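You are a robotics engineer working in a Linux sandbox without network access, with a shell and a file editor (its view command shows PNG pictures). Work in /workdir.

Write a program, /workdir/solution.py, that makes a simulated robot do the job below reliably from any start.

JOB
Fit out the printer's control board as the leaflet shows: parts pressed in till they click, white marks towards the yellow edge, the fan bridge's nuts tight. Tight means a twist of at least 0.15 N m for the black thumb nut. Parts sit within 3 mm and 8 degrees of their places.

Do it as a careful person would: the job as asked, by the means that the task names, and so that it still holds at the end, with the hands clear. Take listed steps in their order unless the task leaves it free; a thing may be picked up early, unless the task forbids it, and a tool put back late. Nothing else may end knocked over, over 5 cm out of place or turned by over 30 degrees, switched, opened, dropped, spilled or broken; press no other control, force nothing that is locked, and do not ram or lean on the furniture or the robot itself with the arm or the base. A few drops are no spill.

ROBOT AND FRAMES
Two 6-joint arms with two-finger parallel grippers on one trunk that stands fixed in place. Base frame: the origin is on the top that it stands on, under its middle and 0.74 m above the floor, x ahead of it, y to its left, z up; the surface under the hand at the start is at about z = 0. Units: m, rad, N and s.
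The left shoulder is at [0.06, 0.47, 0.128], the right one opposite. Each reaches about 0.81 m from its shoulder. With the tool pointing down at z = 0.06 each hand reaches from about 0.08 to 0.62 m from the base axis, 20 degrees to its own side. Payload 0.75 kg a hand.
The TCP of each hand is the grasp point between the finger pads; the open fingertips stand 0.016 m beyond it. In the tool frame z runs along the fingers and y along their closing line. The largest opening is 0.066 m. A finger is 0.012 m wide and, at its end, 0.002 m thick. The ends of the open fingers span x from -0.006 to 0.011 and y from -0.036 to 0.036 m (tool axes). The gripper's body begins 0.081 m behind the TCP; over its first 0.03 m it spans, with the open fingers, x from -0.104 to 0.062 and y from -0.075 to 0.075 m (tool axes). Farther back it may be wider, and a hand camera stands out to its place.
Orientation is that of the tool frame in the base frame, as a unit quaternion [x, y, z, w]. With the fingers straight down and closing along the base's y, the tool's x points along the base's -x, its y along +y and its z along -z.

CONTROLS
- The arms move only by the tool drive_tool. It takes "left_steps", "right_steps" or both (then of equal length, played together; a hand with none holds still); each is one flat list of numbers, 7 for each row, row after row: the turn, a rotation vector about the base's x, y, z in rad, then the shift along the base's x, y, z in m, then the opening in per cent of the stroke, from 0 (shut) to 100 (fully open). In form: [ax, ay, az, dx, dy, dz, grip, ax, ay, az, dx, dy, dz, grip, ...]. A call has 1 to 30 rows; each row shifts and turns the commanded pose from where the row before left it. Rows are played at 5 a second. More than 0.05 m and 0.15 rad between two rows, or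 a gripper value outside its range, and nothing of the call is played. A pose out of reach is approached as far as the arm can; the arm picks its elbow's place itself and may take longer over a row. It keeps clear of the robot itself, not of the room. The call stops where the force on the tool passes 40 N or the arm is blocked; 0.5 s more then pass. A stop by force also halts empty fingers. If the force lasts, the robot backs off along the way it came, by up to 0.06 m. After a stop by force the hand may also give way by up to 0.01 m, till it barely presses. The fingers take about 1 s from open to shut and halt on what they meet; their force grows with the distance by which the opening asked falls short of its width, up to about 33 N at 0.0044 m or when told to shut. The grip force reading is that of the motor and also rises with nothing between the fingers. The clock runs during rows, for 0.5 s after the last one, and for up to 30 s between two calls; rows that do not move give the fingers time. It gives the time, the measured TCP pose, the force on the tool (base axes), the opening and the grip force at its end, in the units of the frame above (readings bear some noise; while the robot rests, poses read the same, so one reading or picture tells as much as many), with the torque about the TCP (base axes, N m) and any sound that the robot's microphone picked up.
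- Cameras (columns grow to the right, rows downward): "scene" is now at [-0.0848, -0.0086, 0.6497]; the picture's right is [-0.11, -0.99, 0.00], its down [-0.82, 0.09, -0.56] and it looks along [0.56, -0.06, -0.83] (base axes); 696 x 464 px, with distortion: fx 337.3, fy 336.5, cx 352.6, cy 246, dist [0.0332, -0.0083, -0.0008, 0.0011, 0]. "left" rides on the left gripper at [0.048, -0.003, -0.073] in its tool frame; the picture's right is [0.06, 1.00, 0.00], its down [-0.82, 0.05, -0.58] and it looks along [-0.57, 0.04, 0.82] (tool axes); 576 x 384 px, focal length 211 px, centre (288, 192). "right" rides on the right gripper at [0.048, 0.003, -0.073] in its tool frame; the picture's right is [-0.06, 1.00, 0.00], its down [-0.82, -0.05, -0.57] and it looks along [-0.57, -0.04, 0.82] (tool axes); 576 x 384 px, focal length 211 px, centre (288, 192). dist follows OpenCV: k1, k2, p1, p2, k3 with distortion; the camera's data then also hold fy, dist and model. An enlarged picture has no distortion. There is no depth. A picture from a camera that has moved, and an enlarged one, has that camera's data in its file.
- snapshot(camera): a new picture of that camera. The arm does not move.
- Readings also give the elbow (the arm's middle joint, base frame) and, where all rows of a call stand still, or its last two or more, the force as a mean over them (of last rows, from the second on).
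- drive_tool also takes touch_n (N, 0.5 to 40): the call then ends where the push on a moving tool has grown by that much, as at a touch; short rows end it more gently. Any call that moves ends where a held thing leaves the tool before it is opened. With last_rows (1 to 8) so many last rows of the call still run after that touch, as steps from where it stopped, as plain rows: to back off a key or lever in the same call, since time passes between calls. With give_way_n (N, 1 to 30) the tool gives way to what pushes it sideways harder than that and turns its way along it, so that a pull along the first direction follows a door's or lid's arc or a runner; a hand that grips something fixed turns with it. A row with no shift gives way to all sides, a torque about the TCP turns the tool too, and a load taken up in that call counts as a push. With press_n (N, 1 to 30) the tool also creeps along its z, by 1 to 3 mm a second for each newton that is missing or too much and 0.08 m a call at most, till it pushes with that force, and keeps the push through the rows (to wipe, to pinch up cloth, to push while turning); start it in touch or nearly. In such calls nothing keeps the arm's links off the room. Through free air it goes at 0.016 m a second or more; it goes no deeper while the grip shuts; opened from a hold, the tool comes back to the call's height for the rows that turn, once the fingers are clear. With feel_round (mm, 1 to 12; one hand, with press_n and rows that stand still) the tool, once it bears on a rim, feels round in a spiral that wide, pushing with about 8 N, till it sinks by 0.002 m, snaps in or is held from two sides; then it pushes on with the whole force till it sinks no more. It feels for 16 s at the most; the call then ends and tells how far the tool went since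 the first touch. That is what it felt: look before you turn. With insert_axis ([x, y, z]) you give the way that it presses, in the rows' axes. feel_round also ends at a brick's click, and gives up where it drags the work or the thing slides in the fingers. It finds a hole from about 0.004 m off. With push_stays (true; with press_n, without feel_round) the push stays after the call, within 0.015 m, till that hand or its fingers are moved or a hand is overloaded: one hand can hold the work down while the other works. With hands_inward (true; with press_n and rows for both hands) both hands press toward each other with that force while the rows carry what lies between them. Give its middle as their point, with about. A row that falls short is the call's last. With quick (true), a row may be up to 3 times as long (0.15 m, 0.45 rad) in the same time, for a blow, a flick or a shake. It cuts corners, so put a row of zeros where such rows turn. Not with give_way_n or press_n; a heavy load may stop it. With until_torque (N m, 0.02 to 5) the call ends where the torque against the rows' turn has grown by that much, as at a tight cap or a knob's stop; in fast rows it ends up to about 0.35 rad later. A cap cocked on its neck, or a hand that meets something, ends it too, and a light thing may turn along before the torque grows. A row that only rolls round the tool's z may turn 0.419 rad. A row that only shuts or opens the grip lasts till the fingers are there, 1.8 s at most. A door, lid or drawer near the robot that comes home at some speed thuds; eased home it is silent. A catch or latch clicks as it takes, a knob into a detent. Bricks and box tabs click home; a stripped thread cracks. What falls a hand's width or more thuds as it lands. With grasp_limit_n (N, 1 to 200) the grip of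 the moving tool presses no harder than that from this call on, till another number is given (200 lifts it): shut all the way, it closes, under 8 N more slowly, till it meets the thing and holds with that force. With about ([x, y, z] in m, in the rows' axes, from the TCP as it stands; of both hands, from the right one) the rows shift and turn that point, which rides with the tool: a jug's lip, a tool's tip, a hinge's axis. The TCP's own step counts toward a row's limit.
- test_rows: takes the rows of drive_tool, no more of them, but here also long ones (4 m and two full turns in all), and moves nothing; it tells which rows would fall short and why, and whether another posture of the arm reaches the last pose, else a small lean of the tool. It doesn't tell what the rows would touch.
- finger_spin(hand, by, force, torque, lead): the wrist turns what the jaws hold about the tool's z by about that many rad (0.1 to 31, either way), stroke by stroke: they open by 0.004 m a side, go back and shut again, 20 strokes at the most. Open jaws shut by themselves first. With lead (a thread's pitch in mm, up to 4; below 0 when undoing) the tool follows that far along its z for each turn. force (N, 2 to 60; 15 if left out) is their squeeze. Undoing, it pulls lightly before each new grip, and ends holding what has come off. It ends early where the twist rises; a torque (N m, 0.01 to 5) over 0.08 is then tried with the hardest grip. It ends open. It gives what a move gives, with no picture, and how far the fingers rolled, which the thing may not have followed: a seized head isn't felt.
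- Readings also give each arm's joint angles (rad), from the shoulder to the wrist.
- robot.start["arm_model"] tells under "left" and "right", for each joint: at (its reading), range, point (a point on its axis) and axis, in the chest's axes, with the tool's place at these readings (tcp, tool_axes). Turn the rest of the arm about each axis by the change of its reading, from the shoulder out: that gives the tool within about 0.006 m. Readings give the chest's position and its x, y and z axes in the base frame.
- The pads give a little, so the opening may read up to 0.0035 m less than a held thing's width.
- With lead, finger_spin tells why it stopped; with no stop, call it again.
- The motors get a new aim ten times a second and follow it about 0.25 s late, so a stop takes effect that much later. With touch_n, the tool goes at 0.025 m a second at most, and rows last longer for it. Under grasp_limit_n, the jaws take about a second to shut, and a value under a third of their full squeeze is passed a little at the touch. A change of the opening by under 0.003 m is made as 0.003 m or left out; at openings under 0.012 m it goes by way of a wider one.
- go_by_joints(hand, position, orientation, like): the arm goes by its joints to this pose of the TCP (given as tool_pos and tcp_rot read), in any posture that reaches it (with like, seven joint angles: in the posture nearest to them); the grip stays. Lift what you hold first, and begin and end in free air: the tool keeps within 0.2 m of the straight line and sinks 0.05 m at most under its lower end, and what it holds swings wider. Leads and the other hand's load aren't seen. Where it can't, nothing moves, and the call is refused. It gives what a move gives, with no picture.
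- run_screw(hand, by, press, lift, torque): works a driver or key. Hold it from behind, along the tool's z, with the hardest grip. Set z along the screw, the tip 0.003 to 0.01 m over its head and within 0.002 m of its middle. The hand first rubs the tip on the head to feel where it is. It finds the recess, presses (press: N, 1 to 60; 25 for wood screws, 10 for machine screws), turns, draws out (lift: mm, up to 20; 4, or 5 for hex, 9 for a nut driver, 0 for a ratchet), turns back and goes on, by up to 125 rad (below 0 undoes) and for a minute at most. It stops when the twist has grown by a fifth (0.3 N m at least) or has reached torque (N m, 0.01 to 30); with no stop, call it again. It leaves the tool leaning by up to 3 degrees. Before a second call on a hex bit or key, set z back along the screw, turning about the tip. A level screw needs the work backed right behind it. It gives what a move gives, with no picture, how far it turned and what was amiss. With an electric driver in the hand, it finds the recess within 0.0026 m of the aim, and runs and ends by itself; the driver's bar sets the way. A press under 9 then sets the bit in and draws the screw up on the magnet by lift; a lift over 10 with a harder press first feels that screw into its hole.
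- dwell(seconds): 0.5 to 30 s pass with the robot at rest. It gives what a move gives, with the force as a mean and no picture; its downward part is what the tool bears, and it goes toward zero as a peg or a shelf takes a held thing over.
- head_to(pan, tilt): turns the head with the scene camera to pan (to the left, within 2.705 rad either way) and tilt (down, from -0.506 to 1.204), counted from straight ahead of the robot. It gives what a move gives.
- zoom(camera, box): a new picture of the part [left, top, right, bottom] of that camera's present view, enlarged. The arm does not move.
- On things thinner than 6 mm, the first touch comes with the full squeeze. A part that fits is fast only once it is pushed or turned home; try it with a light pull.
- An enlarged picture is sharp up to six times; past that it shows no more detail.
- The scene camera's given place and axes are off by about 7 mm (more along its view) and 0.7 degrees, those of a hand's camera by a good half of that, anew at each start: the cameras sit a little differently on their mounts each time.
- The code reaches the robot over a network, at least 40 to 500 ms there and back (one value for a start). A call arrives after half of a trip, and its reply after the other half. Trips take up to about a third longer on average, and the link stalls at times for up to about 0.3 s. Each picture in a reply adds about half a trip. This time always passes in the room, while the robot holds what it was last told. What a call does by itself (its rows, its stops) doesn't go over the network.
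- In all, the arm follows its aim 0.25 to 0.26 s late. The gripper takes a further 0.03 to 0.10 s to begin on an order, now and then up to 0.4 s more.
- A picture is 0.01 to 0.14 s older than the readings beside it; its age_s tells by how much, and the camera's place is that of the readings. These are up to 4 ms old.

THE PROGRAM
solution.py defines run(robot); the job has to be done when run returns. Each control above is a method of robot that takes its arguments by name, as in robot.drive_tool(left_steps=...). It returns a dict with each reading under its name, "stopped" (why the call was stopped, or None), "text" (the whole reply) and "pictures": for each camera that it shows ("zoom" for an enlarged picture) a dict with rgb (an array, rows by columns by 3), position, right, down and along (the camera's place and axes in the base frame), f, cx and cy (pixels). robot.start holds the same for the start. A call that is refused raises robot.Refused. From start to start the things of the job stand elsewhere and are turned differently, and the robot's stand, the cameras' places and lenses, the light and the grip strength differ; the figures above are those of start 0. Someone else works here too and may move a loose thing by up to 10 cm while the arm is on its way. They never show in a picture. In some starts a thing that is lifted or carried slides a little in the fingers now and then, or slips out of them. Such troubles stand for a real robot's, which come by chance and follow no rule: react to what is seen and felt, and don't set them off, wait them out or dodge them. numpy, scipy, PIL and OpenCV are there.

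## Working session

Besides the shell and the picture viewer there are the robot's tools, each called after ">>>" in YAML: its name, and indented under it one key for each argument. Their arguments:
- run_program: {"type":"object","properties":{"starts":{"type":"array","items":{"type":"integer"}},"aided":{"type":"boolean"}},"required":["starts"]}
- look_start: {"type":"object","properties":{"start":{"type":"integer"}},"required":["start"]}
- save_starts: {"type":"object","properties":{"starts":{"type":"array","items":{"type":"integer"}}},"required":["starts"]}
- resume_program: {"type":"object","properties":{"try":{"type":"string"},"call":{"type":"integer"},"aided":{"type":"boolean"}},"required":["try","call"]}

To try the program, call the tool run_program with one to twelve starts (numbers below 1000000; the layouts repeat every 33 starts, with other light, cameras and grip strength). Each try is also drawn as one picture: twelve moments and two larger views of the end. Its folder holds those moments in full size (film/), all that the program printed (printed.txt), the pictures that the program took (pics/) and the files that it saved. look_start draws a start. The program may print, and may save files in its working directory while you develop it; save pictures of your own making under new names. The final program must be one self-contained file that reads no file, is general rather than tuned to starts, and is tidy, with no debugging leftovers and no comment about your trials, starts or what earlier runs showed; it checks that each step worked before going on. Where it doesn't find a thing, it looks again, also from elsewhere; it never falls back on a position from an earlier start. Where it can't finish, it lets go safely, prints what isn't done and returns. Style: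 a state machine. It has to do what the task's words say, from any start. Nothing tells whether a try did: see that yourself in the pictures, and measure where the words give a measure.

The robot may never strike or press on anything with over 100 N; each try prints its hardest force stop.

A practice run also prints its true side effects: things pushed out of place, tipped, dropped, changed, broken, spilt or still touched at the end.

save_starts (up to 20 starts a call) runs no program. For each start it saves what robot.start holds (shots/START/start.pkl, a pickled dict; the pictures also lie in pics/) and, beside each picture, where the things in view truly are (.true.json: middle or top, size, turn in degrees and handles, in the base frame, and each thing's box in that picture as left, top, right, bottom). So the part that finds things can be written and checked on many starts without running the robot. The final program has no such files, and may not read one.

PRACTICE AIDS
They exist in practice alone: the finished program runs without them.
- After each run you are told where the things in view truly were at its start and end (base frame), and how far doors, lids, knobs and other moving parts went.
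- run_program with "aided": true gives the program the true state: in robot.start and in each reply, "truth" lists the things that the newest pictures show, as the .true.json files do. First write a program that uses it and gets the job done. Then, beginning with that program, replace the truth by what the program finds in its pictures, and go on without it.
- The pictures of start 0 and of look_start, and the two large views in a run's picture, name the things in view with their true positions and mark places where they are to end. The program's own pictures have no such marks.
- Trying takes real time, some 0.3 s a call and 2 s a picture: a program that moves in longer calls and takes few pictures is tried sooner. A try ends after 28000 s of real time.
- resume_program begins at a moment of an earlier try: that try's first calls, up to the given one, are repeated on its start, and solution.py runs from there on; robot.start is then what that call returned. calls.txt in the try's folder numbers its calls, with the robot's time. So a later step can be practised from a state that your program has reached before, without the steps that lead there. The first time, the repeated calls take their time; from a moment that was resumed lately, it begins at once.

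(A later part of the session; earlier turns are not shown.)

```bash
cd /workdir; cat src/30_vision.py
```

```text
# ---------------------------------------------------------------------------------------------
# Matching models to pictures
# ---------------------------------------------------------------------------------------------

def ramp(value, middle, width):
    return np.clip((value - middle) / width + 0.5, 0, 1)


def colour_maps(rgb, sheen=0.0):
    """For each colour, how much every pixel looks like it, if it may be paler by a share; a lit white is about 1."""
    hue, saturation, value = cv2.split(cv2.cvtColor(np.ascontiguousarray(rgb, "f") + 0.02, cv2.COLOR_RGB2HSV))
    maps = [np.exp(-0.5 * (((hue - h + 180) % 360 - 180) / spread) ** 4 / 4) * ramp(saturation / (1 - sheen), least, 0.2)
            * ramp(value, 0.08, 0.06) for h, spread, least in HUES.values()]
    plain = 1 - ramp(saturation, 0.33, 0.2)
    dark = 1 - ramp(value, 0.52, 0.3)
    return np.array(maps + [dark * np.maximum(plain, 1 - ramp(value, 0.15, 0.1)),
                            plain * ramp(value, 0.3, 0.3), 0.5 + 0.2 * plain], "f")


class Picture:
    """A pinhole picture, balanced to white, with the pose of its camera in the base frame."""

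    def __init__(self, rgb, focal, centre, camera):
        self.rgb, self.focal, self.centre, self.camera = rgb, float(focal), np.array(centre, float), camera
        self.size = np.array(rgb.shape[1::-1])
        self._tone = None

    @classmethod
    def of(cls, shot, white):
        u, _, vt = np.linalg.svd(np.c_[shot["right"], shot["down"], shot["along"]])
        rgb = shot["rgb"]
        if "dist" in shot:
            lens = np.array([[shot["f"], 0, shot["cx"]], [0, shot["fy"], shot["cy"]], [0, 0, 1.0]])
            pinhole = lens.copy()
            pinhole[1, 1] = shot["f"]
            rgb = cv2.undistort(rgb, lens, np.array(shot["dist"], float), None, pinhole)
        return cls(rgb.astype("f") / np.asarray(white, "f"), shot["f"], (shot["cx"] - 0.5, shot["cy"] - 0.5),
                   pose(u @ vt, 1000 * np.array(shot["position"])))

    @property
    def tone(self):
        """The picture with its shadows lifted, for finding edges."""
        if self._tone is None:
            self._tone = cv2.GaussianBlur(np.sqrt(self.rgb + 0.02) * 230, (0, 0), 0.8)
        return self._tone

    def project(self, points):
        """Pixels of points in the camera's frame."""
        return self.focal * points[..., :2] / np.maximum(points[..., 2:], 1.0) + self.centre

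    def ray(self, pixel):
        pixel = np.asarray(pixel, float)
        return unit(np.concatenate([(pixel - self.centre) / self.focal, np.ones(pixel.shape[:-1] + (1,))], -1))

    def shows(self, points, margin=3):
        pixel = self.project(points)
        return (points[..., 2] > 15) & np.all((pixel >= margin) & (pixel <= self.size - 1 - margin), axis=-1)

    def scaled(self, factor):
        size = np.maximum(8, np.round(self.size * factor)).astype(int)
        factor = size[0] / self.size[0]
        rgb = cv2.resize(self.rgb, None, fx=factor, fy=factor, interpolation=cv2.INTER_AREA)
        return Picture(rgb, self.focal * factor, (self.centre + 0.5) * factor - 0.5, self.camera)

    def window(self, target, half_width, scale):
        """A square picture that looks straight at a point of the camera's frame, `scale` pixels to the mm."""
        focal, half = scale * norm(target), int(half_width * scale)
        source = self.scaled(1.5 * focal / self.focal) if focal < 0.6 * self.focal else self
        R = align(Z, target)
        lens = [np.array([[f, 0, c[0]], [0, f, c[1]], [0, 0, 1.0]])
                for f, c in ((source.focal, source.centre), (focal, (half, half)))]
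        rgb = cv2.warpPerspective(source.rgb, lens[0] @ R @ np.linalg.inv(lens[1]), (2 * half + 1,) * 2,
                                  flags=cv2.INTER_LINEAR | cv2.WARP_INVERSE_MAP, borderMode=cv2.BORDER_REPLICATE)
        return Picture(rgb, focal, (half, half), self.camera @ pose(R)), pose(R)


class Cues:
    """Maps that score a model's face points by their colour and its edge points by their direction."""
    BINS = 12

    def __init__(self, picture, surroundings=True):
        self.picture = picture
        likeness = colour_maps(picture.rgb)
        telling = 1.0
        if surroundings:
            cell = np.clip(np.sqrt(picture.rgb) * 17, 0, 19).astype(int) @ np.array([400, 20, 1])
            rim = np.ones(cell.shape, bool)
            rim[len(rim) // 7:-(len(rim) // 7), len(rim) // 7:-(len(rim) // 7)] = False
            telling = 1 / (1 + 150 * np.bincount(cell[rim], minlength=8000)[cell] / rim.sum())
        colour = likeness * telling - 0.7 * (1 - likeness)
        if surroundings:
            colour += 1.2 * telling * (colour_maps(picture.rgb, 0.65) - likeness)
        colour[COLOURS.index("metal")] = likeness[COLOURS.index("metal")] - 0.6
        tone = np.sqrt(picture.rgb + 0.02) * 230
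        gx, gy = cv2.Sobel(tone, -1, 1, 0) / 8, cv2.Sobel(tone, -1, 0, 1) / 8
        xx, xy, yy = (np.einsum("ijk,ijk->ij", a, b) for a, b in ((gx, gx), (gx, gy), (gy, gy)))
        total = xx + yy + 1e-6
        strength = total / (total + 40)
        edges = []
        for a in np.arange(self.BINS) * np.pi / self.BINS:
            s, c = np.float32(np.sin(a)), np.float32(np.cos(a))
            share = (xx * s * s - 2 * xy * s * c + yy * c * c) / total
            share *= share
            edges.append(strength * share * share - 0.22)
        self.sharp = np.concatenate([colour, edges]).astype("f")
        self._blurred = {}

    def maps(self, blur):
        if blur not in self._blurred:
            maps = np.array([cv2.GaussianBlur(m, (0, 0), blur) for m in self.sharp])
            maps[len(COLOURS):] = (maps[len(COLOURS):] + 0.22) * np.sqrt(max(1.0, blur)) - 0.22
            maps[:, [0, -1]], maps[:, :, [0, -1]] = 0, 0
            self._blurred[blur] = maps
        return self._blurred[blur]

    def layers(self, colours, directions):
        """Map index of face points with these colours, then of edge points with these directions."""
        bins = np.round(directions * self.BINS / np.pi).astype(int) % self.BINS + len(COLOURS)
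        return np.concatenate([np.broadcast_to(colours, bins.shape[:-1] + colours.shape[-1:]), bins], -1)

    def lookup(self, blur, layers, u, v):
        maps = self.maps(blur)
        _, rows, columns = maps.shape
        u, v = np.clip(u + 0.5, 0, columns - 1).astype(np.int32), np.clip(v + 0.5, 0, rows - 1).astype(np.int32)
        return maps.ravel().take((layers * (rows * columns)).astype(np.int32) + v * columns + u)

    def scorer(self, T, sight):
        """A function that scores small moves (turns about a pivot, shifts) of the model at pose T."""
        picture = self.picture
        edge = carry(T, sight.edge)
        along = picture.project(edge + sight.tangent @ T[:3, :3].T) - picture.project(edge)
        layers = self.layers(sight.colour, np.arctan2(along[:, 1], along[:, 0]))
        points = np.vstack([carry(T, sight.face), edge])
        weight = np.r_[np.full(len(sight.face), sight.face_area), EDGE_WORTH * sight.edge_weight].astype("f")

        def score(steps, pivot, blur):
            R = Rotation.from_rotvec(steps[:, :3]).as_matrix().astype("f")
            moved = R @ (points - pivot).T.astype("f") + (pivot + steps[:, 3:]).astype("f")[:, :, None]
            scale = np.float32(picture.focal) / np.maximum(moved[:, 2], 1)
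            u, v = (moved[:, k] * scale + np.float32(picture.centre[k]) for k in (0, 1))
            size = np.float32(pivot[2]) / (pivot[2] + steps[:, 5])
            return self.lookup(blur, layers, u, v) @ weight / weight.sum() * size ** 1.5

        return score


EDGE_WORTH = 4.0  # mm2 of matching face that one mm of matching edge is worth
EDGE_BIAS = 0.12  # mm by which blur and glare may shift an outline


@dataclass
class Fit:
    """A model's pose in a camera's frame, with the evidence for it."""
    pose: np.ndarray
    edges: float = 0.0      # share of its visible edges that the picture has
    colour: float = 0.0     # share of its visible faces that have their colour
    score: float = 0.0      # evidence in all, to rank poses of one model in one picture
    seen: float = 0.0       # mm of visible edge
    information: np.ndarray = field(default_factory=lambda: np.zeros((6, 6)))
    pull: np.ndarray = field(default_factory=lambda: np.zeros(6))  # of the picture on the pose, against the prior

    @property
    def good(self):
        return self.seen > 20 and (self.edges > 0.55 or self.edges > 0.4 and self.edges + self.colour > 0.9)

    @property
    def fair(self):
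        """Good enough for a thing that was expected here; a dark one shows few edges against dark fingers."""
        return self.good or self.seen > 20 and self.edges > 0.28 and self.colour > 0.85

    @property
    def covariance(self):
        """Of the turn about the fit's pivot and of the shift, in the model's axes."""
        return np.linalg.inv(self.information + np.diag([4.0] * 3 + [1e-3] * 3))

    def weighed(self, expected, covariance, pivot, scale_error=0.008):
        """Weighs it against an expected pose. Returns the likeliest pose, its covariance, and the log of the odds."""
        noise = doubt(0.3 * DEG, 0.1, self.pose, scale_error * norm(self.pose[:3, 3]))
        damping = np.linalg.inv(np.eye(6) + self.information @ noise @ noise.T)
        information, hold = damping @ self.information, np.linalg.inv(covariance)
        back = gap(np.eye(4), inverse(self.pose) @ expected, pivot)
        pull, after = damping @ self.pull + hold @ back, np.linalg.inv(information + hold)
        odds = (pull @ after @ pull - back @ hold @ back - np.linalg.slogdet(np.eye(6) + covariance @ information)[1]) / 2
        return self.pose @ nudge(after @ pull, pivot), after, odds


class Matcher:
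    """Fits one shape to one picture. `hidden` are (shape, pose in the camera's frame) that may cover it."""

    def __init__(self, picture, shape, near, hidden=(), margin=10.0):
        self.picture, self.shape, self.hidden = picture, shape, hidden
        self.large = shape.radius > 60
        if self.large:
            self.coarse, self.to_coarse = picture.scaled(min(1.0, 260 / picture.size[0])), np.eye(4)
        else:
            self.coarse, from_coarse = picture.window(near, shape.radius + margin, 2.0)
            self.to_coarse = inverse(from_coarse)
        self.cues = Cues(self.coarse, surroundings=not self.large)

    def nearness(self, T):
        """How much larger the shape looks at this pose than at the distance that scores are reckoned for."""
        return 1.0 if self.large else self.coarse.focal / 2 / norm(carry(T, self.shape.middle))

    def sight(self, T, faces, edges):
        eye = inverse(T)[:3, 3]

        def wanted(points):
            points = carry(T, points)
            keep = self.picture.shows(points)
            for shape, place in self.hidden:
                k = np.flatnonzero(keep & shape_may_cover(shape, place, points))
                if len(k):
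                    keep[k] = shape.cast(inverse(place)[:3, 3], points[k] @ place[:3, :3])[0] > 0.995
            return keep

        if self.large:
            distance = norm(carry(T, self.shape.middle))
            low, high = [(self.picture.size * s - self.picture.centre) / self.picture.focal * distance for s in (0, 1)]
            corners = carry(T, self.shape.hull)
            if corners[:, 2].min() > 15:
                spread = corners[:, :2] / corners[:, 2:] * distance
                low, high = np.maximum(low, spread.min(0)), np.minimum(high, spread.max(0))
            rays, area = ray_grid(low, np.maximum(high, low + 1), distance, 2 * faces, T[:3, :3].T)
        else:
            rays, area = self.shape.rays_from(eye, faces)
        return self.shape.sight(eye, rays, area, wanted, edges)

    def search(self, T, pivot, spread, rounds=(2.0, 2.0, 1.2, 1.2, 0.7), count=150):
        """Seeks the best pose near T. `spread` is the doubt in turn about the pivot and in shift."""
        sight = self.sight(T, 260, 320)
        if len(sight.edge) < 8:
            return T
        start = self.to_coarse @ T
        score, centre = self.cues.scorer(start, sight), carry(start, pivot)
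        root = twice(start) @ spread
        pixel = norm(centre) / self.coarse.focal
        reach = np.sqrt((root[3:5] ** 2).sum(1)).max()
        mean, scatter = np.zeros(6), np.eye(6)
        if reach > 2 * pixel:
            line = np.linspace(-2.5, 2.5, int(np.clip(5 * reach / (2 * pixel), 5, 31)) | 1)
            across = np.linalg.svd(root[3:5])[2][:2]
            tries = np.array(list(itertools.product(line, line))) @ across
            mean = tries[np.argmax(score(tries @ root.T, centre, rounds[0]) - 0.004 * (tries ** 2).sum(1))]
            scatter -= across.T @ across * (1 - min(1.0, 2.5 * pixel / reach))
        for blur in rounds:
            tries = mean + RANDOM.normal(size=(count, 6)) @ scatter.T
            tries[0] = mean
            order = np.argsort(0.002 * (tries ** 2).sum(1) - score(tries @ root.T, centre, blur))
            best, weight = tries[order[:count // 10]], np.linspace(2, 0.2, count // 10)
            drift = best - mean
            mean = weight @ best / weight.sum()
            scatter = np.linalg.cholesky(0.75 * (drift.T * weight) @ drift / weight.sum() + 0.2 * scatter @ scatter.T
                                         + 1e-6 * np.eye(6))
        return inverse(self.to_coarse) @ nudge(root @ mean, centre) @ start

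    def edge_offsets(self, T, sight, reach):
        """Seeks each edge point's edge across its direction: the normals, offsets in pixels and contrasts."""
        picture, points = self.picture, carry(T, sight.edge)
        pixel = picture.project(points)
        along = unit(picture.project(points + 0.1 * sight.tangent @ T[:3, :3].T) - pixel)
        normal = np.c_[-along[:, 1], along[:, 0]]
        step = max(0.6, reach / 9)
        offsets = np.arange(-int(reach / step) - 2, int(reach / step) + 3) * step
        line = (pixel[:, None] + offsets[None, :, None] * normal[:, None]).astype("f")
        stride = max(1.3, 0.25 * picture.focal / points[:, 2].mean())
        profiles = [cv2.remap(picture.tone, line + (s * stride * along[:, None]).astype("f"), None, cv2.INTER_LINEAR,
                              borderMode=cv2.BORDER_REPLICATE) for s in (-1, 0, 1)]
        mean = sum(profiles) / 3
        rise, aslant = (mean[:, 2:] - mean[:, :-2]) / (2 * step), (profiles[2] - profiles[0])[:, 1:-1] / (2 * stride)
        contrast = np.sqrt(np.einsum("ijk,ijk->ij", rise, rise))
        clean = contrast - 1.5 * np.sqrt(np.einsum("ijk,ijk->ij", aslant, aslant))
        offsets = offsets[1:-1]
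        peak = (contrast[:, 1:-1] >= contrast[:, :-2]) & (contrast[:, 1:-1] >= contrast[:, 2:])
        merit = peak * np.sqrt(np.clip(clean[:, 1:-1], 0, 25)) * np.exp(-(offsets[1:-1] / reach) ** 2)
        row, k = np.arange(len(pixel)), merit.argmax(1) + 1
        a, b, c = contrast[row, k - 1], contrast[row, k], contrast[row, k + 1]
        offset = offsets[k] + step * np.clip(0.5 * (a - c) / (a - 2 * b + c - 1e-6), -0.5, 0.5)
        return normal, offset, np.where(merit.max(1) > 0, clean[row, k], 0) * picture.shows(points)

    def jacobian(self, T, points, normal, pivot):
        """Pixels that edge points move along their normals per turn about the pivot and shift, in model axes."""
        seen = carry(T, points)
        depth = seen[:, 2:]
        pull = self.picture.focal * np.c_[normal / depth, -(normal * seen[:, :2]).sum(1)[:, None] / depth ** 2]
        pull = pull @ T[:3, :3]
        return np.c_[np.cross(points - pivot, pull), pull]

    def refine(self, T, pivot, spread, prior=None, reaches=(1.2, 0.7, 0.4), most=700):
        """Draws the model's edges onto the picture's. `reaches` are in mm; the pose `prior` holds it lightly."""
        prior = T if prior is None else prior
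        hold = np.diag([0.0] * 6 + [EDGE_BIAS ** -2])
        hold[:6, :6] = np.linalg.inv(spread @ spread.T)
        scale = self.picture.focal / norm(carry(T, pivot))
        sight = None
        for n, reach in enumerate(reaches):
            if n % 2 == 0:
                sight = self.sight(T, 300 if n >= len(reaches) - 2 else 1, most)
            if len(sight.edge) < 8:
                return Fit(T)
            reach = max(reach * scale, 1.5 + reach * 1.5)
            for _ in range(2):
                normal, offset, contrast = self.edge_offsets(T, sight, reach)
                J = self.jacobian(T, sight.edge, normal, pivot)
                J = np.c_[J, (J[:, 3:] * sight.outward).sum(1)]
                found = np.clip((contrast - 0.7) / 2.5, 0, 1)
                trust = found * sight.edge_weight / (3 * max(1.0, 0.12 * scale) ** 2)
                back, step = np.r_[gap(np.eye(4), inverse(T) @ prior, pivot), 0], np.zeros(7)
                for width in (0.6, 0.35, 0.22, 0.22):
                    weight = trust / (1 + ((offset - J @ step) / (width * reach)) ** 2) ** 2
                    information = (J.T * weight) @ J
                    step = np.linalg.solve(information + hold, (J.T * weight) @ offset + hold @ back)
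                T = T @ nudge(step[:6], pivot)
        information = information[:6, :6] - np.outer(information[6, :6], information[6, :6]) / (information + hold)[6, 6]
        match = found * np.exp(-0.5 * ((offset - J @ step) / max(0.7, 0.14 * scale)) ** 2)
        pixel = self.coarse.project(carry(self.to_coarse @ T, sight.face))
        colour = self.cues.lookup(0.7, sight.colour, pixel[:, 0], pixel[:, 1])
        length, size = sight.edge_weight.sum(), self.nearness(T)
        return Fit(T, float(match @ sight.edge_weight / length), float(np.mean(colour > -0.2)) if len(colour) else 0.0,
                   float(colour.sum() * sight.face_area * size ** 2 + EDGE_WORTH * (match - 0.35) @ sight.edge_weight * size),
                   float(length), information, (hold @ (step - back))[:6])

    def track(self, T, spread, pivot=None, tries=3, enough=0.7):
        """The best fit near the expected pose T."""
        pivot = self.shape.middle if pivot is None else pivot
        fits = [self.refine(T, pivot, spread)]
        for _ in range(tries):
            if len(fits) > 1 and max(fits, key=lambda fit: fit.score).edges > enough:
                break
            fits.append(self.refine(self.search(T, pivot, spread), pivot, spread, T))
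        return max(fits, key=lambda fit: fit.score)

    def templates(self, distance):
        """The shape as seen from all round: per view its orientation, flat points, colours, directions, weights."""
        key = 170.0 if distance < 350 else 750.0
        if key not in self.shape.templates:
            views = []
            for k in np.arange(110) + 0.5:
                height, bearing = 1 - k / 55, k * 2.399963
                flat = np.sqrt(1 - height ** 2)
                R = facing([flat * np.cos(bearing), flat * np.sin(bearing), height]).T
                eye = self.shape.middle - key * R[2]
                sight = self.shape.sight(eye, *self.shape.rays_from(eye, 70), most=150)
                local = (np.vstack([sight.face, sight.edge]) - eye) @ R.T
                along = sight.tangent @ R.T
                weight = np.r_[np.full(len(sight.face), sight.face_area), EDGE_WORTH * sight.edge_weight]
                views.append((R, (key * (local[:, 0] + 1j * local[:, 1]) / local[:, 2]).astype("F"), sight.colour,
                              np.arctan2(along[:, 1], along[:, 0]), weight.astype("f")))
            self.shape.templates[key] = views
        return self.shape.templates[key]

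    def recognise(self, symmetry, slack=2.0, keep=10):
        """Fits the shape, in any orientation, to what lies in the middle of the window. The best come first."""
        distance = self.coarse.focal / 2.0
        rolls = np.arange(24) * np.pi / 12
        line = np.arange(-slack, slack + 0.1, 2.0)
        shifts = (line[:, None] + 1j * line).ravel().astype("F")
        guesses = []
        for R, flat, colours, directions, weight in self.templates(distance):
            body = colours == np.bincount(colours).argmax()
            offset = flat[:len(colours)][body].mean()
            spots = 2.0 * (np.exp(1j * rolls).astype("F")[:, None, None] * (flat - offset) + shifts[:, None])
            layers = self.cues.layers(colours, directions + rolls[:, None])[:, None]
            half = np.float32(self.coarse.centre[0])
            scores = self.cues.lookup(2.0, layers, spots.real + half, spots.imag + half) @ weight
            for k in np.argsort(-scores.max(1))[:3]:
                at = shifts[scores[k].argmax()] - np.exp(1j * rolls[k]) * offset
                guesses.append((scores[k].max(), turn(rolls[k] * Z) @ R, [at.real, at.imag, distance]))
        chosen = []
        for _, R, at in sorted(guesses, key=lambda guess: -guess[0]):
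            T = inverse(self.to_coarse) @ pose(R, at) @ shift(-self.shape.middle)
            if all(angle_between(T @ S, other) > 28 * DEG for other in chosen for S in symmetry):
                chosen.append(T)
                if len(chosen) == keep:
                    break
        return chosen


def patch_near(picture, colour, near, reach):
    """The middle of the largest patch of a colour near a point of the camera's frame, and its area."""
    window, from_window = picture.window(near, reach, 2.0)
    mask = cv2.GaussianBlur(Cues(window).sharp[COLOURS.index(colour)], (0, 0), 1.5) > 0.1
    count, _, stats, middles = cv2.connectedComponentsWithStats(mask.astype("u1"))
    if count < 2:
        return near, 0.0
    k = 1 + np.argmax(stats[1:, 4] * np.exp(-((middles[1:] - window.centre) ** 2).sum(1) / 2 / 24 ** 2))
    return from_window[:3, :3] @ window.ray(middles[k]) * norm(near), stats[k, 4] / 4


def locate(picture, kind, near, hidden):
    """The best fit of a kind of part, in any orientation, at a patch of its colour."""
    shape, fits = kind.shape, []
    matcher = Matcher(picture, shape, near, hidden)
    for T in matcher.recognise(kind.symmetry):
        spread = doubt(0.16, 1.5, T, 0.04 * norm(near))
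        T = matcher.search(T, shape.middle, spread, (2.0, 1.2, 1.2, 0.7), 100)
        fits.append(matcher.refine(T, shape.middle, spread, most=400))
    fits = sorted(fits, key=lambda fit: -fit.score)[:2]
    guesses = [fit.pose @ S for fit in fits for S in (np.eye(4), kind.flip) if S is not None]
    fits += [matcher.track(T, doubt(0.07, 1.0, T, 0.03 * norm(near)), tries=1) for T in guesses]
    return max(fits, key=lambda fit: fit.score)


def shape_may_cover(shape, place, points):
    """Whether the rays to these points of the camera's frame pass the shape's bounding sphere."""
    middle = carry(place, shape.middle)
    rays = unit(points)
    return np.linalg.norm(middle - (rays @ middle)[:, None] * rays, axis=1) < shape.radius


def doubt(angle, distance, T=None, depth=None):
    """Spread of a pose in model axes; with `depth`, that is the doubt along the camera's line of sight."""
    spread = np.diag([angle] * 3 + [distance] * 3).astype(float)
    if depth is not None:
        ray = unit(inverse(T)[:3, 3])
        spread[3:, 3:] += (depth - distance) * np.outer(ray, ray)
    return spread
```

```bash
cd /workdir; cat src/65_spots.py src/75_finder.py src/35_things.py
```

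```text
# ---------------------------------------------------------------------------------------------
# Patches of colour
# ---------------------------------------------------------------------------------------------

PART_COLOURS = sorted({kind.colour for kind, _ in PLAN})
BENCH_LOW, BENCH_HIGH = np.array([-60.0, -760.0]), np.array([700.0, 760.0])  # where parts are sought


@dataclass(eq=False)
class Spot:
    """A patch of colour that may be a part."""
    colour: str
    at: np.ndarray
    area: float


def over_board(board, point):
    return bool((np.abs(carry(inverse(board), point)[:2]) < (70, 109)).all())


def on_plane(picture, pixel, height):
    """The point at this height that a pixel shows."""
    ray, eye = picture.ray(pixel) @ picture.camera[:3, :3].T, picture.camera[:3, 3]
    return eye + ray * ((height - eye[2]) / np.minimum(ray[..., 2:], -0.05))


def outlines(picture, things):
    """Mask of the pixels that these things, with their poses in the base frame, cover."""
    mask = np.zeros(picture.size[::-1], "u1")
    for shape, place in things:
        for corners, _, _ in shape.solids:
            seen = carry(inverse(picture.camera) @ place, corners)
            ahead, behind = seen[seen[:, 2] > 5], seen[seen[:, 2] <= 5]
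            if len(ahead):
                cuts = [a + (b - a) * (a[2] - 5) / (a[2] - b[2]) for a in ahead for b in behind]
                pixels = np.clip(picture.project(np.vstack([ahead] + cuts)), -30000, 30000)
                cv2.fillConvexPoly(mask, cv2.convexHull(np.round(pixels).astype(np.int32)), 1)
    return mask


def find_spots(picture, known, board):
    """The patches of the parts' colours in a picture, but for the things known to be there."""
    rim = np.array([(u, v) for u in np.linspace(0, 1, 5) for v in np.linspace(0, 1, 5)]) * picture.size
    footprint, eye = on_plane(picture, rim, 10)[:, :2], picture.camera[:3, 3]
    low, high = np.maximum(footprint.min(0), BENCH_LOW), np.minimum(footprint.max(0), BENCH_HIGH)
    if (high - low).min() < 30:
        return []
    grid = np.stack(np.meshgrid(np.arange(low[0], high[0]), np.arange(low[1], high[1]), [10.0]), -1)[:, :, 0]
    seen = carry(inverse(picture.camera), grid)
    pixels = picture.project(seen).astype("f")
    from_above = cv2.remap(cv2.blur(picture.rgb, (2, 2)), pixels, None, cv2.INTER_LINEAR, borderMode=cv2.BORDER_REPLICATE)
    covered = cv2.remap(outlines(picture, known) | (picture.rgb.max(2) == 0), pixels, None, cv2.INTER_NEAREST)
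    usable = picture.shows(seen) & (seen[..., 2] < 2.5 * picture.focal) & (cv2.dilate(covered, np.ones((5, 5))) == 0)
    tone = np.clip(np.sqrt(from_above) * 230, 0, 255).astype("u1")
    stands_out = usable & (cv2.absdiff(tone, cv2.medianBlur(tone, 71)).max(2) > 22)
    likeness, spots = colour_maps(from_above), []
    for colour in PART_COLOURS:
        mask = (stands_out & (likeness[COLOURS.index(colour)] > 0.5)).astype("u1")
        mask = cv2.morphologyEx(cv2.morphologyEx(mask, cv2.MORPH_CLOSE, np.ones((3, 3))), cv2.MORPH_OPEN, np.ones((3, 3)))
        if colour == "black":
            mask = cv2.morphologyEx(mask, cv2.MORPH_OPEN, cv2.getStructuringElement(cv2.MORPH_ELLIPSE, (7, 7)))
        _, _, stats, middles = cv2.connectedComponentsWithStats(mask)
        share = cv2.blur(likeness[COLOURS.index(colour)] * usable, (61, 61))
        for (_, _, width, height, area), middle in zip(stats[1:], middles[1:]):
            sprawling = colour == "gold" and share[int(middle[1]), int(middle[0])] > 0.45
            if (90 if colour == "black" else 25) < area and max(width, height) < (130 if colour == "black" else 65) and not sprawling:
                at = np.r_[low + middle, 10.0]
                higher = eye + (at - eye) * (eye[2] - BOARD_HEIGHT - 8) / (eye[2] - 10)
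                start, end = carry(inverse(board), [eye, at])
                if over_board(board, higher):
                    spots.append(Spot(colour, higher, float(area)))
                elif SURROUNDINGS.distance(at) > 0 and SUPPLY.cast(start, (end - start)[None])[0][0] > 1:
                    spots.append(Spot(colour, at, float(area)))
    return spots
# ---------------------------------------------------------------------------------------------
# Finding parts
# ---------------------------------------------------------------------------------------------

KINDS = list(dict.fromkeys(kind for kind, _ in PLAN))


def usual_area(kind):
    """About how much of its own colour a part shows."""
    if kind is BRIDGE:
        return 1500.0
    size = kind.body.solids[0][0].max(0) - kind.body.solids[0][0].min(0)
    return max(250.0, 0.6 * float(size @ np.roll(size, 1)))


def sighted(kind, camera, fit):
    """A part that is known from this one fit."""
    seen, covariance, _ = fit.weighed(fit.pose, doubt(0.1, 5) ** 2, kind.shape.middle)
    return Part(kind, camera.pose @ seen, covariance + doubt(0.7 * DEG, 1.3) ** 2)


class Finder:
    """Seeks patches of colour with all cameras, and recognises them from close by."""

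    def __init__(self, bench):
        self.bench, self.rig, self.room = bench, bench.rig, bench.room
        self.dismissed = []

    def scan(self, camera, picture):
        """Brings the patches up to date from a picture."""
        bench = self.bench
        known = [(MAST, np.eye(4)), (BASES, np.eye(4)), (LEAFLET, bench.leaflet), (FITTINGS, bench.board)] + bench.mounted()
        known += [(part.kind.body, part.pose) for part in bench.parts if part.holder is not None]
        known += [thing for arm in self.rig.arms for thing in arm.fingers() + [(PALM, arm.tool)] * (arm is not camera)]
        for spot in find_spots(picture, known, bench.board):
            same = [old for old in bench.spots if old.colour == spot.colour and norm(old.at - spot.at) < 22]
            explained = any(part.kind.body.distance(carry(inverse(part.pose), spot.at)) < 12 for part in bench.parts)
            if not explained and all(old.area < 1.5 * spot.area for old in same):
                bench.spots = [old for old in bench.spots if old not in same] + [spot]

    def survey(self):
        """Looks over the whole bench with the scene camera."""
        for arm in self.rig.arms:
            self.bench.park(arm)
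        self.bench.spots = []
        for x, y in itertools.product((170, 450), (-460, -155, 155, 460)):
            self.scan(self.rig.scene, self.rig.scene.close_up(around((x, y, 10), (165, 175, 30))))

    def look_at(self, target, distances, slope=57 * DEG, earlier=()):
        """Brings a hand's camera to look at a point, from another side than earlier cameras. Returns that arm, or None."""
        for arm in sorted(self.rig.arms, key=lambda arm: norm(SHOULDERS[arm.name] - target)):
            if arm.load is not None:
                continue
            self.bench.make_way(arm)
            postures = self.bench.viewpoints(arm, target, distances, 2500)
            if len(postures):
                eyes = (forward(arm.name, postures) @ arm.mount)[:, :3, 3] - target
                cost = 0.5 * np.abs(postures - arm.joints).max(1) + ((np.arcsin(unit(eyes)[:, 2]) - slope) / (12 * DEG)) ** 2
                cost += (np.linalg.norm(eyes, axis=1) - distances[0]) / 60
                for camera in earlier:
                    cost += 12 * np.maximum(0, unit(eyes) @ unit(camera[:3, 3] - target) - 0.7)
                arm.grip = FULL_OPENING
                self.room.travel(arm, postures[cost.argmin()])
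                return arm
        return None

    def look_around(self, target):
        arm = self.look_at(target, (230, 300), 65 * DEG)
        if arm is not None:
            self.scan(arm, arm.snapshot())

    def examine(self, spot):
        """Looks closely at a patch, from up to three sides, and notes the part that it is, if any."""
        bench = self.bench
        bench.spots.remove(spot)
        wanted = [kind for kind in KINDS if kind.colour == spot.colour and kind is not BRIDGE
                  and sum(kind is k for k, _ in PLAN) > sum(kind is k for k, _ in bench.fitted)]
        at, cameras, best = spot.at, [], None
        for attempt in range(3):
            arm = self.look_at(at, (125, 220), earlier=cameras)
            if arm is None:
                break
            cameras.append(arm.pose)
            found = self.identify(arm, wanted, at, best)
            if found is not None:
                part, fit = found
                agreed = best is not None and best.kind is part.kind and norm(best.middle - part.middle) < 5 and min(
                    angle_between(best.pose @ S @ F, part.pose) for S in part.kind.symmetry for F in (np.eye(4), part.kind.flip)
                    if F is not None) < 10 * DEG
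                if agreed or fit.edges > 0.7 and fit.colour > 0.6:
                    return self.note(part)
                best, at = part, np.r_[part.middle[:2], at[2]]
            elif best is None and (attempt or spot.area < 100):
                break
        self.dismissed.append(spot)

    def identify(self, arm, kinds, at, guess):
        """The part of one of these kinds that the hand's camera shows near a point, and its fit; or None."""
        bench, size = self.bench, max(kind.shape.radius for kind in kinds)
        picture = arm.close_up(around(at, size + 18))
        near, area = patch_near(picture, kinds[0].colour, carry(inverse(arm.pose), at), size + 18)
        if area < 10:
            return None
        near = self.on_bench(picture, near, at[2])
        picture = arm.close_up(around(carry(arm.pose, near), size + 2))
        hidden = bench.covers(arm, kinds)
        fits = [(kind, locate(picture, kind, near, hidden)) for kind in kinds]
        if guess is not None:
            matcher = Matcher(picture, guess.kind.shape, near, hidden)
            fits.append((guess.kind, matcher.track(inverse(arm.pose) @ guess.pose, doubt(0.08, 3))))
        fits = [(kind, fit) for kind, fit in fits if fit.good and fit.score > 60 and fit.seen > 2.5 * kind.shape.radius
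                and -12 < bench.afloat(kind, arm.pose @ fit.pose) < 8]
        if not fits:
            return None
        kind, fit = max(fits, key=lambda pair: pair[1].score)
        return sighted(kind, arm, fit), fit

    def on_bench(self, picture, near, height):
        """Moves a point along its line of sight to the height at which a part's middle would be there."""
        at = on_plane(picture, picture.project(near), height)
        if height < 30:
            on_mat = MAT.distance(carry(inverse(self.bench.mat), (*at[:2], 4))) < 0
            at = on_plane(picture, picture.project(near), 18 if on_mat else 10)
        return carry(inverse(picture.camera), at)

    def note(self, part):
        bench, to_part = self.bench, inverse(part.pose)
        bench.parts = [old for old in bench.parts if norm(old.middle - part.middle) > 15] + [part]
        bench.spots = [spot for spot in bench.spots if part.kind.body.distance(carry(to_part, spot.at)) > 10]

    def examine_bridge(self, spot):
        """Fits the bridge, in any direction, to a patch that may be one of its fans or both."""
        bench = self.bench
        bench.spots.remove(spot)
        self.dismissed.append(spot)
        arm = self.look_at(spot.at, (220, 280), 68 * DEG)
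        if arm is None:
            return
        picture = arm.close_up(around(spot.at, (150, 150, 20)))
        matcher, fits = Matcher(picture, BRIDGE.shape, None, bench.covers(arm, spot)), []
        heights = [spot.at[2]] + [BOARD_HEIGHT + 30, BOARD_HEIGHT + 48] * over_board(bench.board, spot.at)
        for height, angle, fan in itertools.product(heights, np.arange(0, np.pi, 12 * DEG), (-30, 0, 30)):
            middle = self.on_bench(picture, carry(inverse(arm.pose), spot.at), height)
            T = pose(arm.pose[:3, :3].T @ spin(2, angle), middle) @ shift((0, fan, -10))
            fits.append((matcher.cues.scorer(T, matcher.sight(T, 150, 200))(np.zeros((1, 6)), middle, 2.0)[0], T))
        fits = [matcher.track(T, doubt(0.07, 5)) for _, T in sorted(fits, key=lambda pair: -pair[0])[:4]]
        fit = max(fits, key=lambda fit: fit.score)
        if fit.good and fit.seen > 300:
            self.dismissed.remove(spot)
            self.note(sighted(BRIDGE, arm, fit))

    def looks(self, near):
        """Ever wider searches for patches."""
        if near is not None:
            yield self.look_around(near)
        yield None
        for _ in range(2):
            yield self.survey()
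            board = self.bench.board
            places = [carry(board, (x, y, 10 - BOARD_HEIGHT)) for x, y in ((125, 90), (125, -90), (0, 170), (0, -170))]
            places += [carry(board, 10 * Z)] + [np.array([x, side * y, 10.0]) for side in (-1, 1)
                                                for x, y in ((130, 120), (170, 330), (400, 330), (560, 330), (400, 570), (170, 620))]
            for place in places if near is None else sorted(places, key=lambda place: norm(place - near)):
                yield self.look_around(place)
            self.dismissed = []

    def find(self, kind, near=None):
        """A loose part of this kind, or None; `near` is where one was last seen."""
        bench = self.bench

        def known():
            return [part for part in bench.parts if part.kind is kind]

        def odds(spot):
            away = norm(spot.at - (bench.board[:3, 3] if near is None else near))
            unlikely = away / 200 if near is not None else max(0.0, away - 450) / 200 + 1.5 * over_board(bench.board, spot.at)
            return abs(np.log(spot.area / usual_area(kind))) + unlikely

        if known():
            return known()[0]
        for count, _ in enumerate(self.looks(near)):
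            for _ in range(4):
                spots = [spot for spot in bench.spots if spot.colour == kind.colour and odds(spot) < 1.5 + 0.5 * count
                         and not any(old.colour == spot.colour and norm(old.at - spot.at) < 15 for old in self.dismissed)]
                if not spots:
                    break
                (self.examine_bridge if kind is BRIDGE else self.examine)(min(spots, key=odds))
                if known():
                    return known()[0]
        return None
# ---------------------------------------------------------------------------------------------
# The things of the job, as the leaflet shows them
# ---------------------------------------------------------------------------------------------
# The board's frame has its origin in the middle of its top, x away from the yellow edge and y to the left.
# A part's frame is parallel to that when the part is fitted, with its origin on the socket's mouth.

HALF_TURN = pose(turn(np.pi * Z))


@dataclass
class Grip:
    """Two parallel faces to pinch: the closing axis, and the box between them."""
    axis: int
    low: tuple
    high: tuple
    cost: float = 0.0


@dataclass(eq=False)
class Kind:
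    name: str
    colour: str
    shape: Shape        # how it looks
    body: Shape         # the room that it takes
    grips: list
    symmetry: list
    top: tuple = None   # where a fingertip presses it home
    flip: np.ndarray = None  # a turn after which it looks nearly, but not quite, the same

    @property
    def stem(self):
        """How far it reaches into its socket."""
        return -self.shape.low[2]

    @property
    def makeshifts(self):
        """A pinch from end to end, to fetch out a part that cannot be taken by its sides."""
        low, high = self.grips[0].low, self.grips[0].high
        return [Grip(2, (*low[:2], -self.stem), (*high[:2], self.top[2]), 2.0)] if self.top else []


def header(axis, count, apart):
    """Two rows of pins along the x or y axis, each in a black strip."""
    def oriented(along, across, z, colour):
        return block(*((along, across) if axis == 0 else (across, along)), z, colour)

    solids = []
    for row in (-apart / 2, apart / 2):
        solids.append(oriented(2.54 * count - 0.05, about(row, 2.4), (0, 2.4), "black"))
        solids += [oriented(about(2.54 * (k - (count - 1) / 2), 0.64), about(row, 0.64), (-6.05, 0), "gold")
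                   for k in range(count)]
    return solids


def driver(colour):
    card, sink = block(21.45, 15.45, (2.4, 4.1), colour, 0.3), (-4.15, 9.75)
    looks = [card, block(sink, 12.9, (4.1, 6.5), colour), block((-10, -6.6), 8.8, (4.1, 5.25), "white")]
    looks += [block(sink, about(3.567 * (k - 1.5), 2.2), (6.5, 16.9), colour) for k in range(4)]
    body = [block(21.45, 15.45, (0, 4.1), colour), block(sink, 12.9, (4.1, 16.9), colour),
            block(18.5, 13.4, (-6.05, 0), colour)]
    grips = [Grip(1, (-4.15, -6.45, 7), (9.75, 6.45, 16.9)), Grip(0, (-4.15, -6.45, 7), (9.75, 6.45, 16.9), 0.3),
             Grip(0, (-10.7, -7.7, 0.5), (10.7, 7.7, 4.1), 0.2), Grip(1, (-10.7, -7.7, 0.5), (10.7, 7.7, 4.1), 0.2)]
    return Kind(f"{colour} driver", colour, Shape(looks + header(0, 8, 12.7), 0.8), Shape(body, 2), grips,
                [np.eye(4)], (1, 0, 16.9), HALF_TURN)


def module(name, colour, length, pins, fittings):
    looks = [block(20.6, length, (2.4, 4), colour, 0.3), block((-7.2, -3.8), 16, (4, 5.5), "white")]
    body = [block(20.6, length, (0, 4), colour), block(12, 11, (4, 7), colour),
            block(15.9, 2.54 * pins - 1.9, (-6.05, 0), colour)]
    box = (-10.3, -length / 2, 0.5), (10.3, length / 2, 4)
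    return Kind(name, colour, Shape(looks + fittings + header(1, pins, 15.24), 0.8), Shape(body, 2),
                [Grip(0, *box, 0.2), Grip(1, *box)], [np.eye(4)], (0, 0, 7), HALF_TURN)


def relay():
    case = block(16, 22, (0, 24), "black", 0.9)
    blades = [block(7, about(y, 1), (-8.3, 0), "gold") for y in (-6.1, 6.1)]
    label, box = block(8, 14, (23.9, 24.1), "metal"), ((-8, -11, 0), (8, 11, 24))
    return Kind("relay", "black", Shape([case, label] + blades, 0.8), Shape([case, block(7, 13.2, (-8.3, 0), "gold")], 2),
                [Grip(0, *box), Grip(1, *box)], [np.eye(4), HALF_TURN], (0, 0, 24))


def fuse(name, colour):
    looks = [block(18.5, 4.5, (0, 10.8), colour, 0.5), block(19, 5.2, (10.8, 12.3), colour, 0.4)]
    looks += [block(about(x, 5.1), 0.7, (-6.5, 0), "metal") for x in (-4.6, 4.6)]
    body = [block(18.5, 4.5, (0, 12.3), colour), block(14.3, 0.7, (-6.5, 0), colour)]
    box = (-9.25, -2.25, 0), (9.25, 2.25, 12.3)
    return Kind(f"{name} fuse", colour, Shape(looks, 0.8), Shape(body, 2), [Grip(0, *box), Grip(1, *box)],
                [np.eye(4), HALF_TURN], (0, 0, 12.3))


def terminal_block(colour, ways):
    width = 7.6 * ways - 0.2
    body = [block(12.8, width, (0, 14.9), colour, 0.6), block(6.9, width - 4, (-8, 0), colour, 0.5)]
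    looks = [block((-6.3, -2.7), width - 2.6, (14.9, 15.9), "white")]
    for y in 7.6 * (np.arange(ways) - (ways - 1) / 2):
        looks += [column(2, y, 2.3, (14.8, 15.1), "metal", 10), block((-6.6, -6), about(y, 4.2), (3, 7.4), "black")]
    box = (-6.4, -width / 2, 0), (6.4, width / 2, 14.9)
    return Kind(f"{colour} terminal block", colour, Shape(body + looks, 0.8), Shape(body, 2),
                [Grip(0, *box), Grip(1, *box)], [np.eye(4)], (0, 0, 14.9), HALF_TURN)


def stick():
    solids = [block(17, 7.6, (0, 31.5), "teal", 1.6), block(8.4, 2.5, (-6.5, 0), "metal", 0.5)]
    box = (-8.5, -3.8, 1), (8.5, 3.8, 30.5)
    return Kind("stick", "teal", Shape(solids, 0.8), Shape(solids, 2), [Grip(0, *box), Grip(1, *box)],
                [np.eye(4), HALF_TURN], (0, 0, 31.5))


def bridge():
    solids = [block(46, 216, (0, 4), "white")] + [block(40, about(y, 40), (4, 14), "black", 0.3) for y in (-30, 30)]
    marks = [column(0, y, 8, (14, 14.1), "white") for y in (-30, 30)] + [column(0, y, 3.3, (4, 4.1), "metal") for y in (-95, 95)]
    grips = [Grip(0, (-20, low, 4), (20, low + 14, 14)) for low in (-24, 10)]
    return Kind("fan bridge", "black", Shape(solids + marks, 1.5), Shape(solids, 4), grips, [np.eye(4), HALF_TURN])


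def thumb_nut():
    section = [(x, y, z) for y in (-2.3, 2.3) for z, reach in ((2.4, 11.8), (12.6, 11.8), (14, 10.2)) for x in (-reach, reach)]
    ribs = [(np.array(section) @ turn(k * np.pi / 5 * Z).T, "black", 0.0) for k in range(5)]
    core, body = ((np.vstack([column(0, 0, 7.2, (0,), "", 20)[0], column(0, 0, radius, (foot, 14), "", 20)[0]]), "black", 0.0)
                  for radius, foot in ((10.5, 1.7), (11.9, 2.4)))
    rings = [column(0, 0, 6, (13, 14.05), "gold", 20), column(0, 0, 3.9, (-0.1, 14.1), "black", 10)]
    return Kind("thumb nut", "black", Shape(ribs + [core] + rings, 1.0), Shape([body], 3),
                [Grip(1, (-4, -11.9, 2.4), (4, 11.9, 12.6)), Grip(2, (-7, -7, 0), (7, 7, 14), 0.3)],
                [pose(turn(k * np.pi / 5 * Z)) for k in range(10)], flip=pose(turn(np.pi * X), 15 * Z))


DRIVERS = {colour: driver(colour) for colour in ("blue", "gold", "red")}
PROCESSOR = module("processor", "blue", 43.6, 16, [block(11.8, 10.8, (4, 7.05), "black"),
                                                   block(8.4, (14.5, 21.3), (4, 7.05), "metal", 0.3),
                                                   block(8.6, about(-14, 3.5), (4, 6.1), "metal", 0.5)])
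WIRELESS = module("wireless module", "purple", 25.8, 9, [block(12, 11, (4, 7), "metal", 0.3)])
STICK, RELAY, BRIDGE, NUT = stick(), relay(), bridge(), thumb_nut()
FUSES = [fuse("red", "red"), fuse("blue", "blue"), fuse("yellow", "gold")]
GREEN_BLOCK, ORANGE_BLOCK = terminal_block("green", 2), terminal_block("orange", 3)

BOARD_HEIGHT = 63.0
STUD = 12.0     # length of the threaded studs on the posts
STUD_END = 8.0  # and what stands out of the bridge
POSTS = [np.array([44.0, y, 33.0]) for y in (95, -95)]


def board_shapes():
    """The board as it looks, the room that it takes on its power supply, and the fittings on it."""
    def socket(x, y, depth, width, height, colour):
        return block(about(x, depth), about(y, width), (0, height), colour)

    sockets = [socket(44, 32 * k + row, 22.24, 4.85, 8.34, colour) for row in (-6.35, 6.35)
               for k, colour in zip(range(2, -3, -1), ("blue", "blue", "gold", "gold", "red"))]
    sockets += [socket(row, y, 4.75, length, 7.91, "black") for row in (-7.6, 7.6) for y, length in ((48, 42.35), (-3, 24.58))]
    sockets += [socket(0, y, 18, 24, 9.67, "white") for y in (-44, -81)] + [socket(0, 92, 12.43, 6.7, 8.64, "metal")]
    sockets += [socket(-44, y, 20.82, 7.51, 8.59, "black") for y in (90, 68, 46)]
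    sockets += [socket(-44, y, 11.48, width, 9.13, "black") for y, width in ((16, 15.74), (-13, 15.74), (-47, 23.34), (-84, 23.34))]
    posts = [solid for x, y, top in POSTS for solid in (column(x, y, 6, (0, top), "metal", 6),
                                                        column(x, y, 2.96, (top, top + STUD), "metal", 16))]
    plate = [block((-61.1, 69.7), 211.8, (-2.5, 0), "board"), block((-61.1, 71.5), 217.6, (-5, -2.49), "black"),
             block((-68.4, -61.1), 217.6, (-9.7, 0), "gold")]
    supply = block((-68.4, 71.5), 217.6, (-BOARD_HEIGHT, 0), "metal")
    return Shape(plate + sockets + posts, 2), Shape([supply] + sockets + posts, 3), Shape(plate[2:] + sockets + posts, 20)


BOARD, BOARD_BODY, FITTINGS = board_shapes()
SUPPLY = Shape([block((-61, 65), 207, (-BOARD_HEIGHT, -5), "metal")], 50)
MAT = Shape([block((-143, 141), 732, (-BOARD_HEIGHT, 8 - BOARD_HEIGHT), "white")], 3)
HOLDERS = Shape([block(about(-91.8, 25.5), about(y, 12.3), (-55, -49), "white") for y in (-156, -196, -236)]
                + [block(about(-31.5, 18.4), about(y, width), (-55, -47.3), "white")
                   for y, width in ((-156, 22.5), (-211, 22.5), (-266, 30.4), (-321, 30.4))]
                + [block(about(-90, 19.6), about(-301, 13.7), (-55, -48.5), "white")], 3)

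# What goes where, in the leaflet's order.
PLAN = ([(DRIVERS[colour], (44, y, 8.34)) for colour, y in zip(("blue", "blue", "gold", "gold", "red"), range(64, -65, -32))]
        + [(PROCESSOR, (0, 48, 7.91)), (WIRELESS, (0, -3, 7.91))]
        + [(STICK, (0, 92, 8.64)), (RELAY, (0, -44, 9.67)), (RELAY, (0, -81, 9.67))]
        + [(kind, (-44, y, 8.59)) for kind, y in zip(FUSES, (90, 68, 46))]
        + [(kind, (-44, y, 9.13)) for kind, y in ((GREEN_BLOCK, 16), (GREEN_BLOCK, -13), (ORANGE_BLOCK, -47), (ORANGE_BLOCK, -84))]
        + [(BRIDGE, (44, 0, 33))] + [(NUT, post + 4 * Z) for post in POSTS])


# ---------------------------------------------------------------------------------------------
# The gripper
# ---------------------------------------------------------------------------------------------

TIP = np.array([3.2, 0.0, 16.0])  # middle of the fingertips, in the tool's frame
FULL_OPENING = 66.0


def finger(side):
    """One finger of the shut gripper, as two solids between sections (z, x from, x to, y from, y to)."""
    tip, waist = (16, -1.8, 8.2, 0, 1.6), (-24, -16.2, 16.7, 4.05, 18.8)
    rear = [waist, (-45, -24, 29, 6, 28), (-54, -27, 31, 7, 28), (-63, -24, 26, 7.9, 28)]
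    return [(np.array([[x, side * y, z] for z, *span in sections for x in span[:2] for y in span[2:]], float), "black", 0.0)
            for sections in ([tip, waist], rear)]


FINGERS = {side: Shape(finger(side), 2) for side in (-1, 1)}
PALM = Shape([block((-22, 24), 150, (-111, -80), "black"), block((-22, 24), 122, (-80, -63), "black"),
              block((22, 70), 22, (-94, -68), "black"), block((-112, -22), 50, (-150, -92), "black"),
              block((-30, 26), 72, (-200, -111), "black")], 8)


def finger_ends(opening):
    """The wedges in which both fingers end, as one shape."""
    return Shape([(finger(side)[0][0] + side * opening / 2 * Y, "black", 0.0) for side in (-1, 1)], 0.7)


def finger_places(opening):
    """Both fingers with their poses in the tool's frame."""
    return [(shape, shift(side * opening / 2 * Y)) for side, shape in FINGERS.items()]
```

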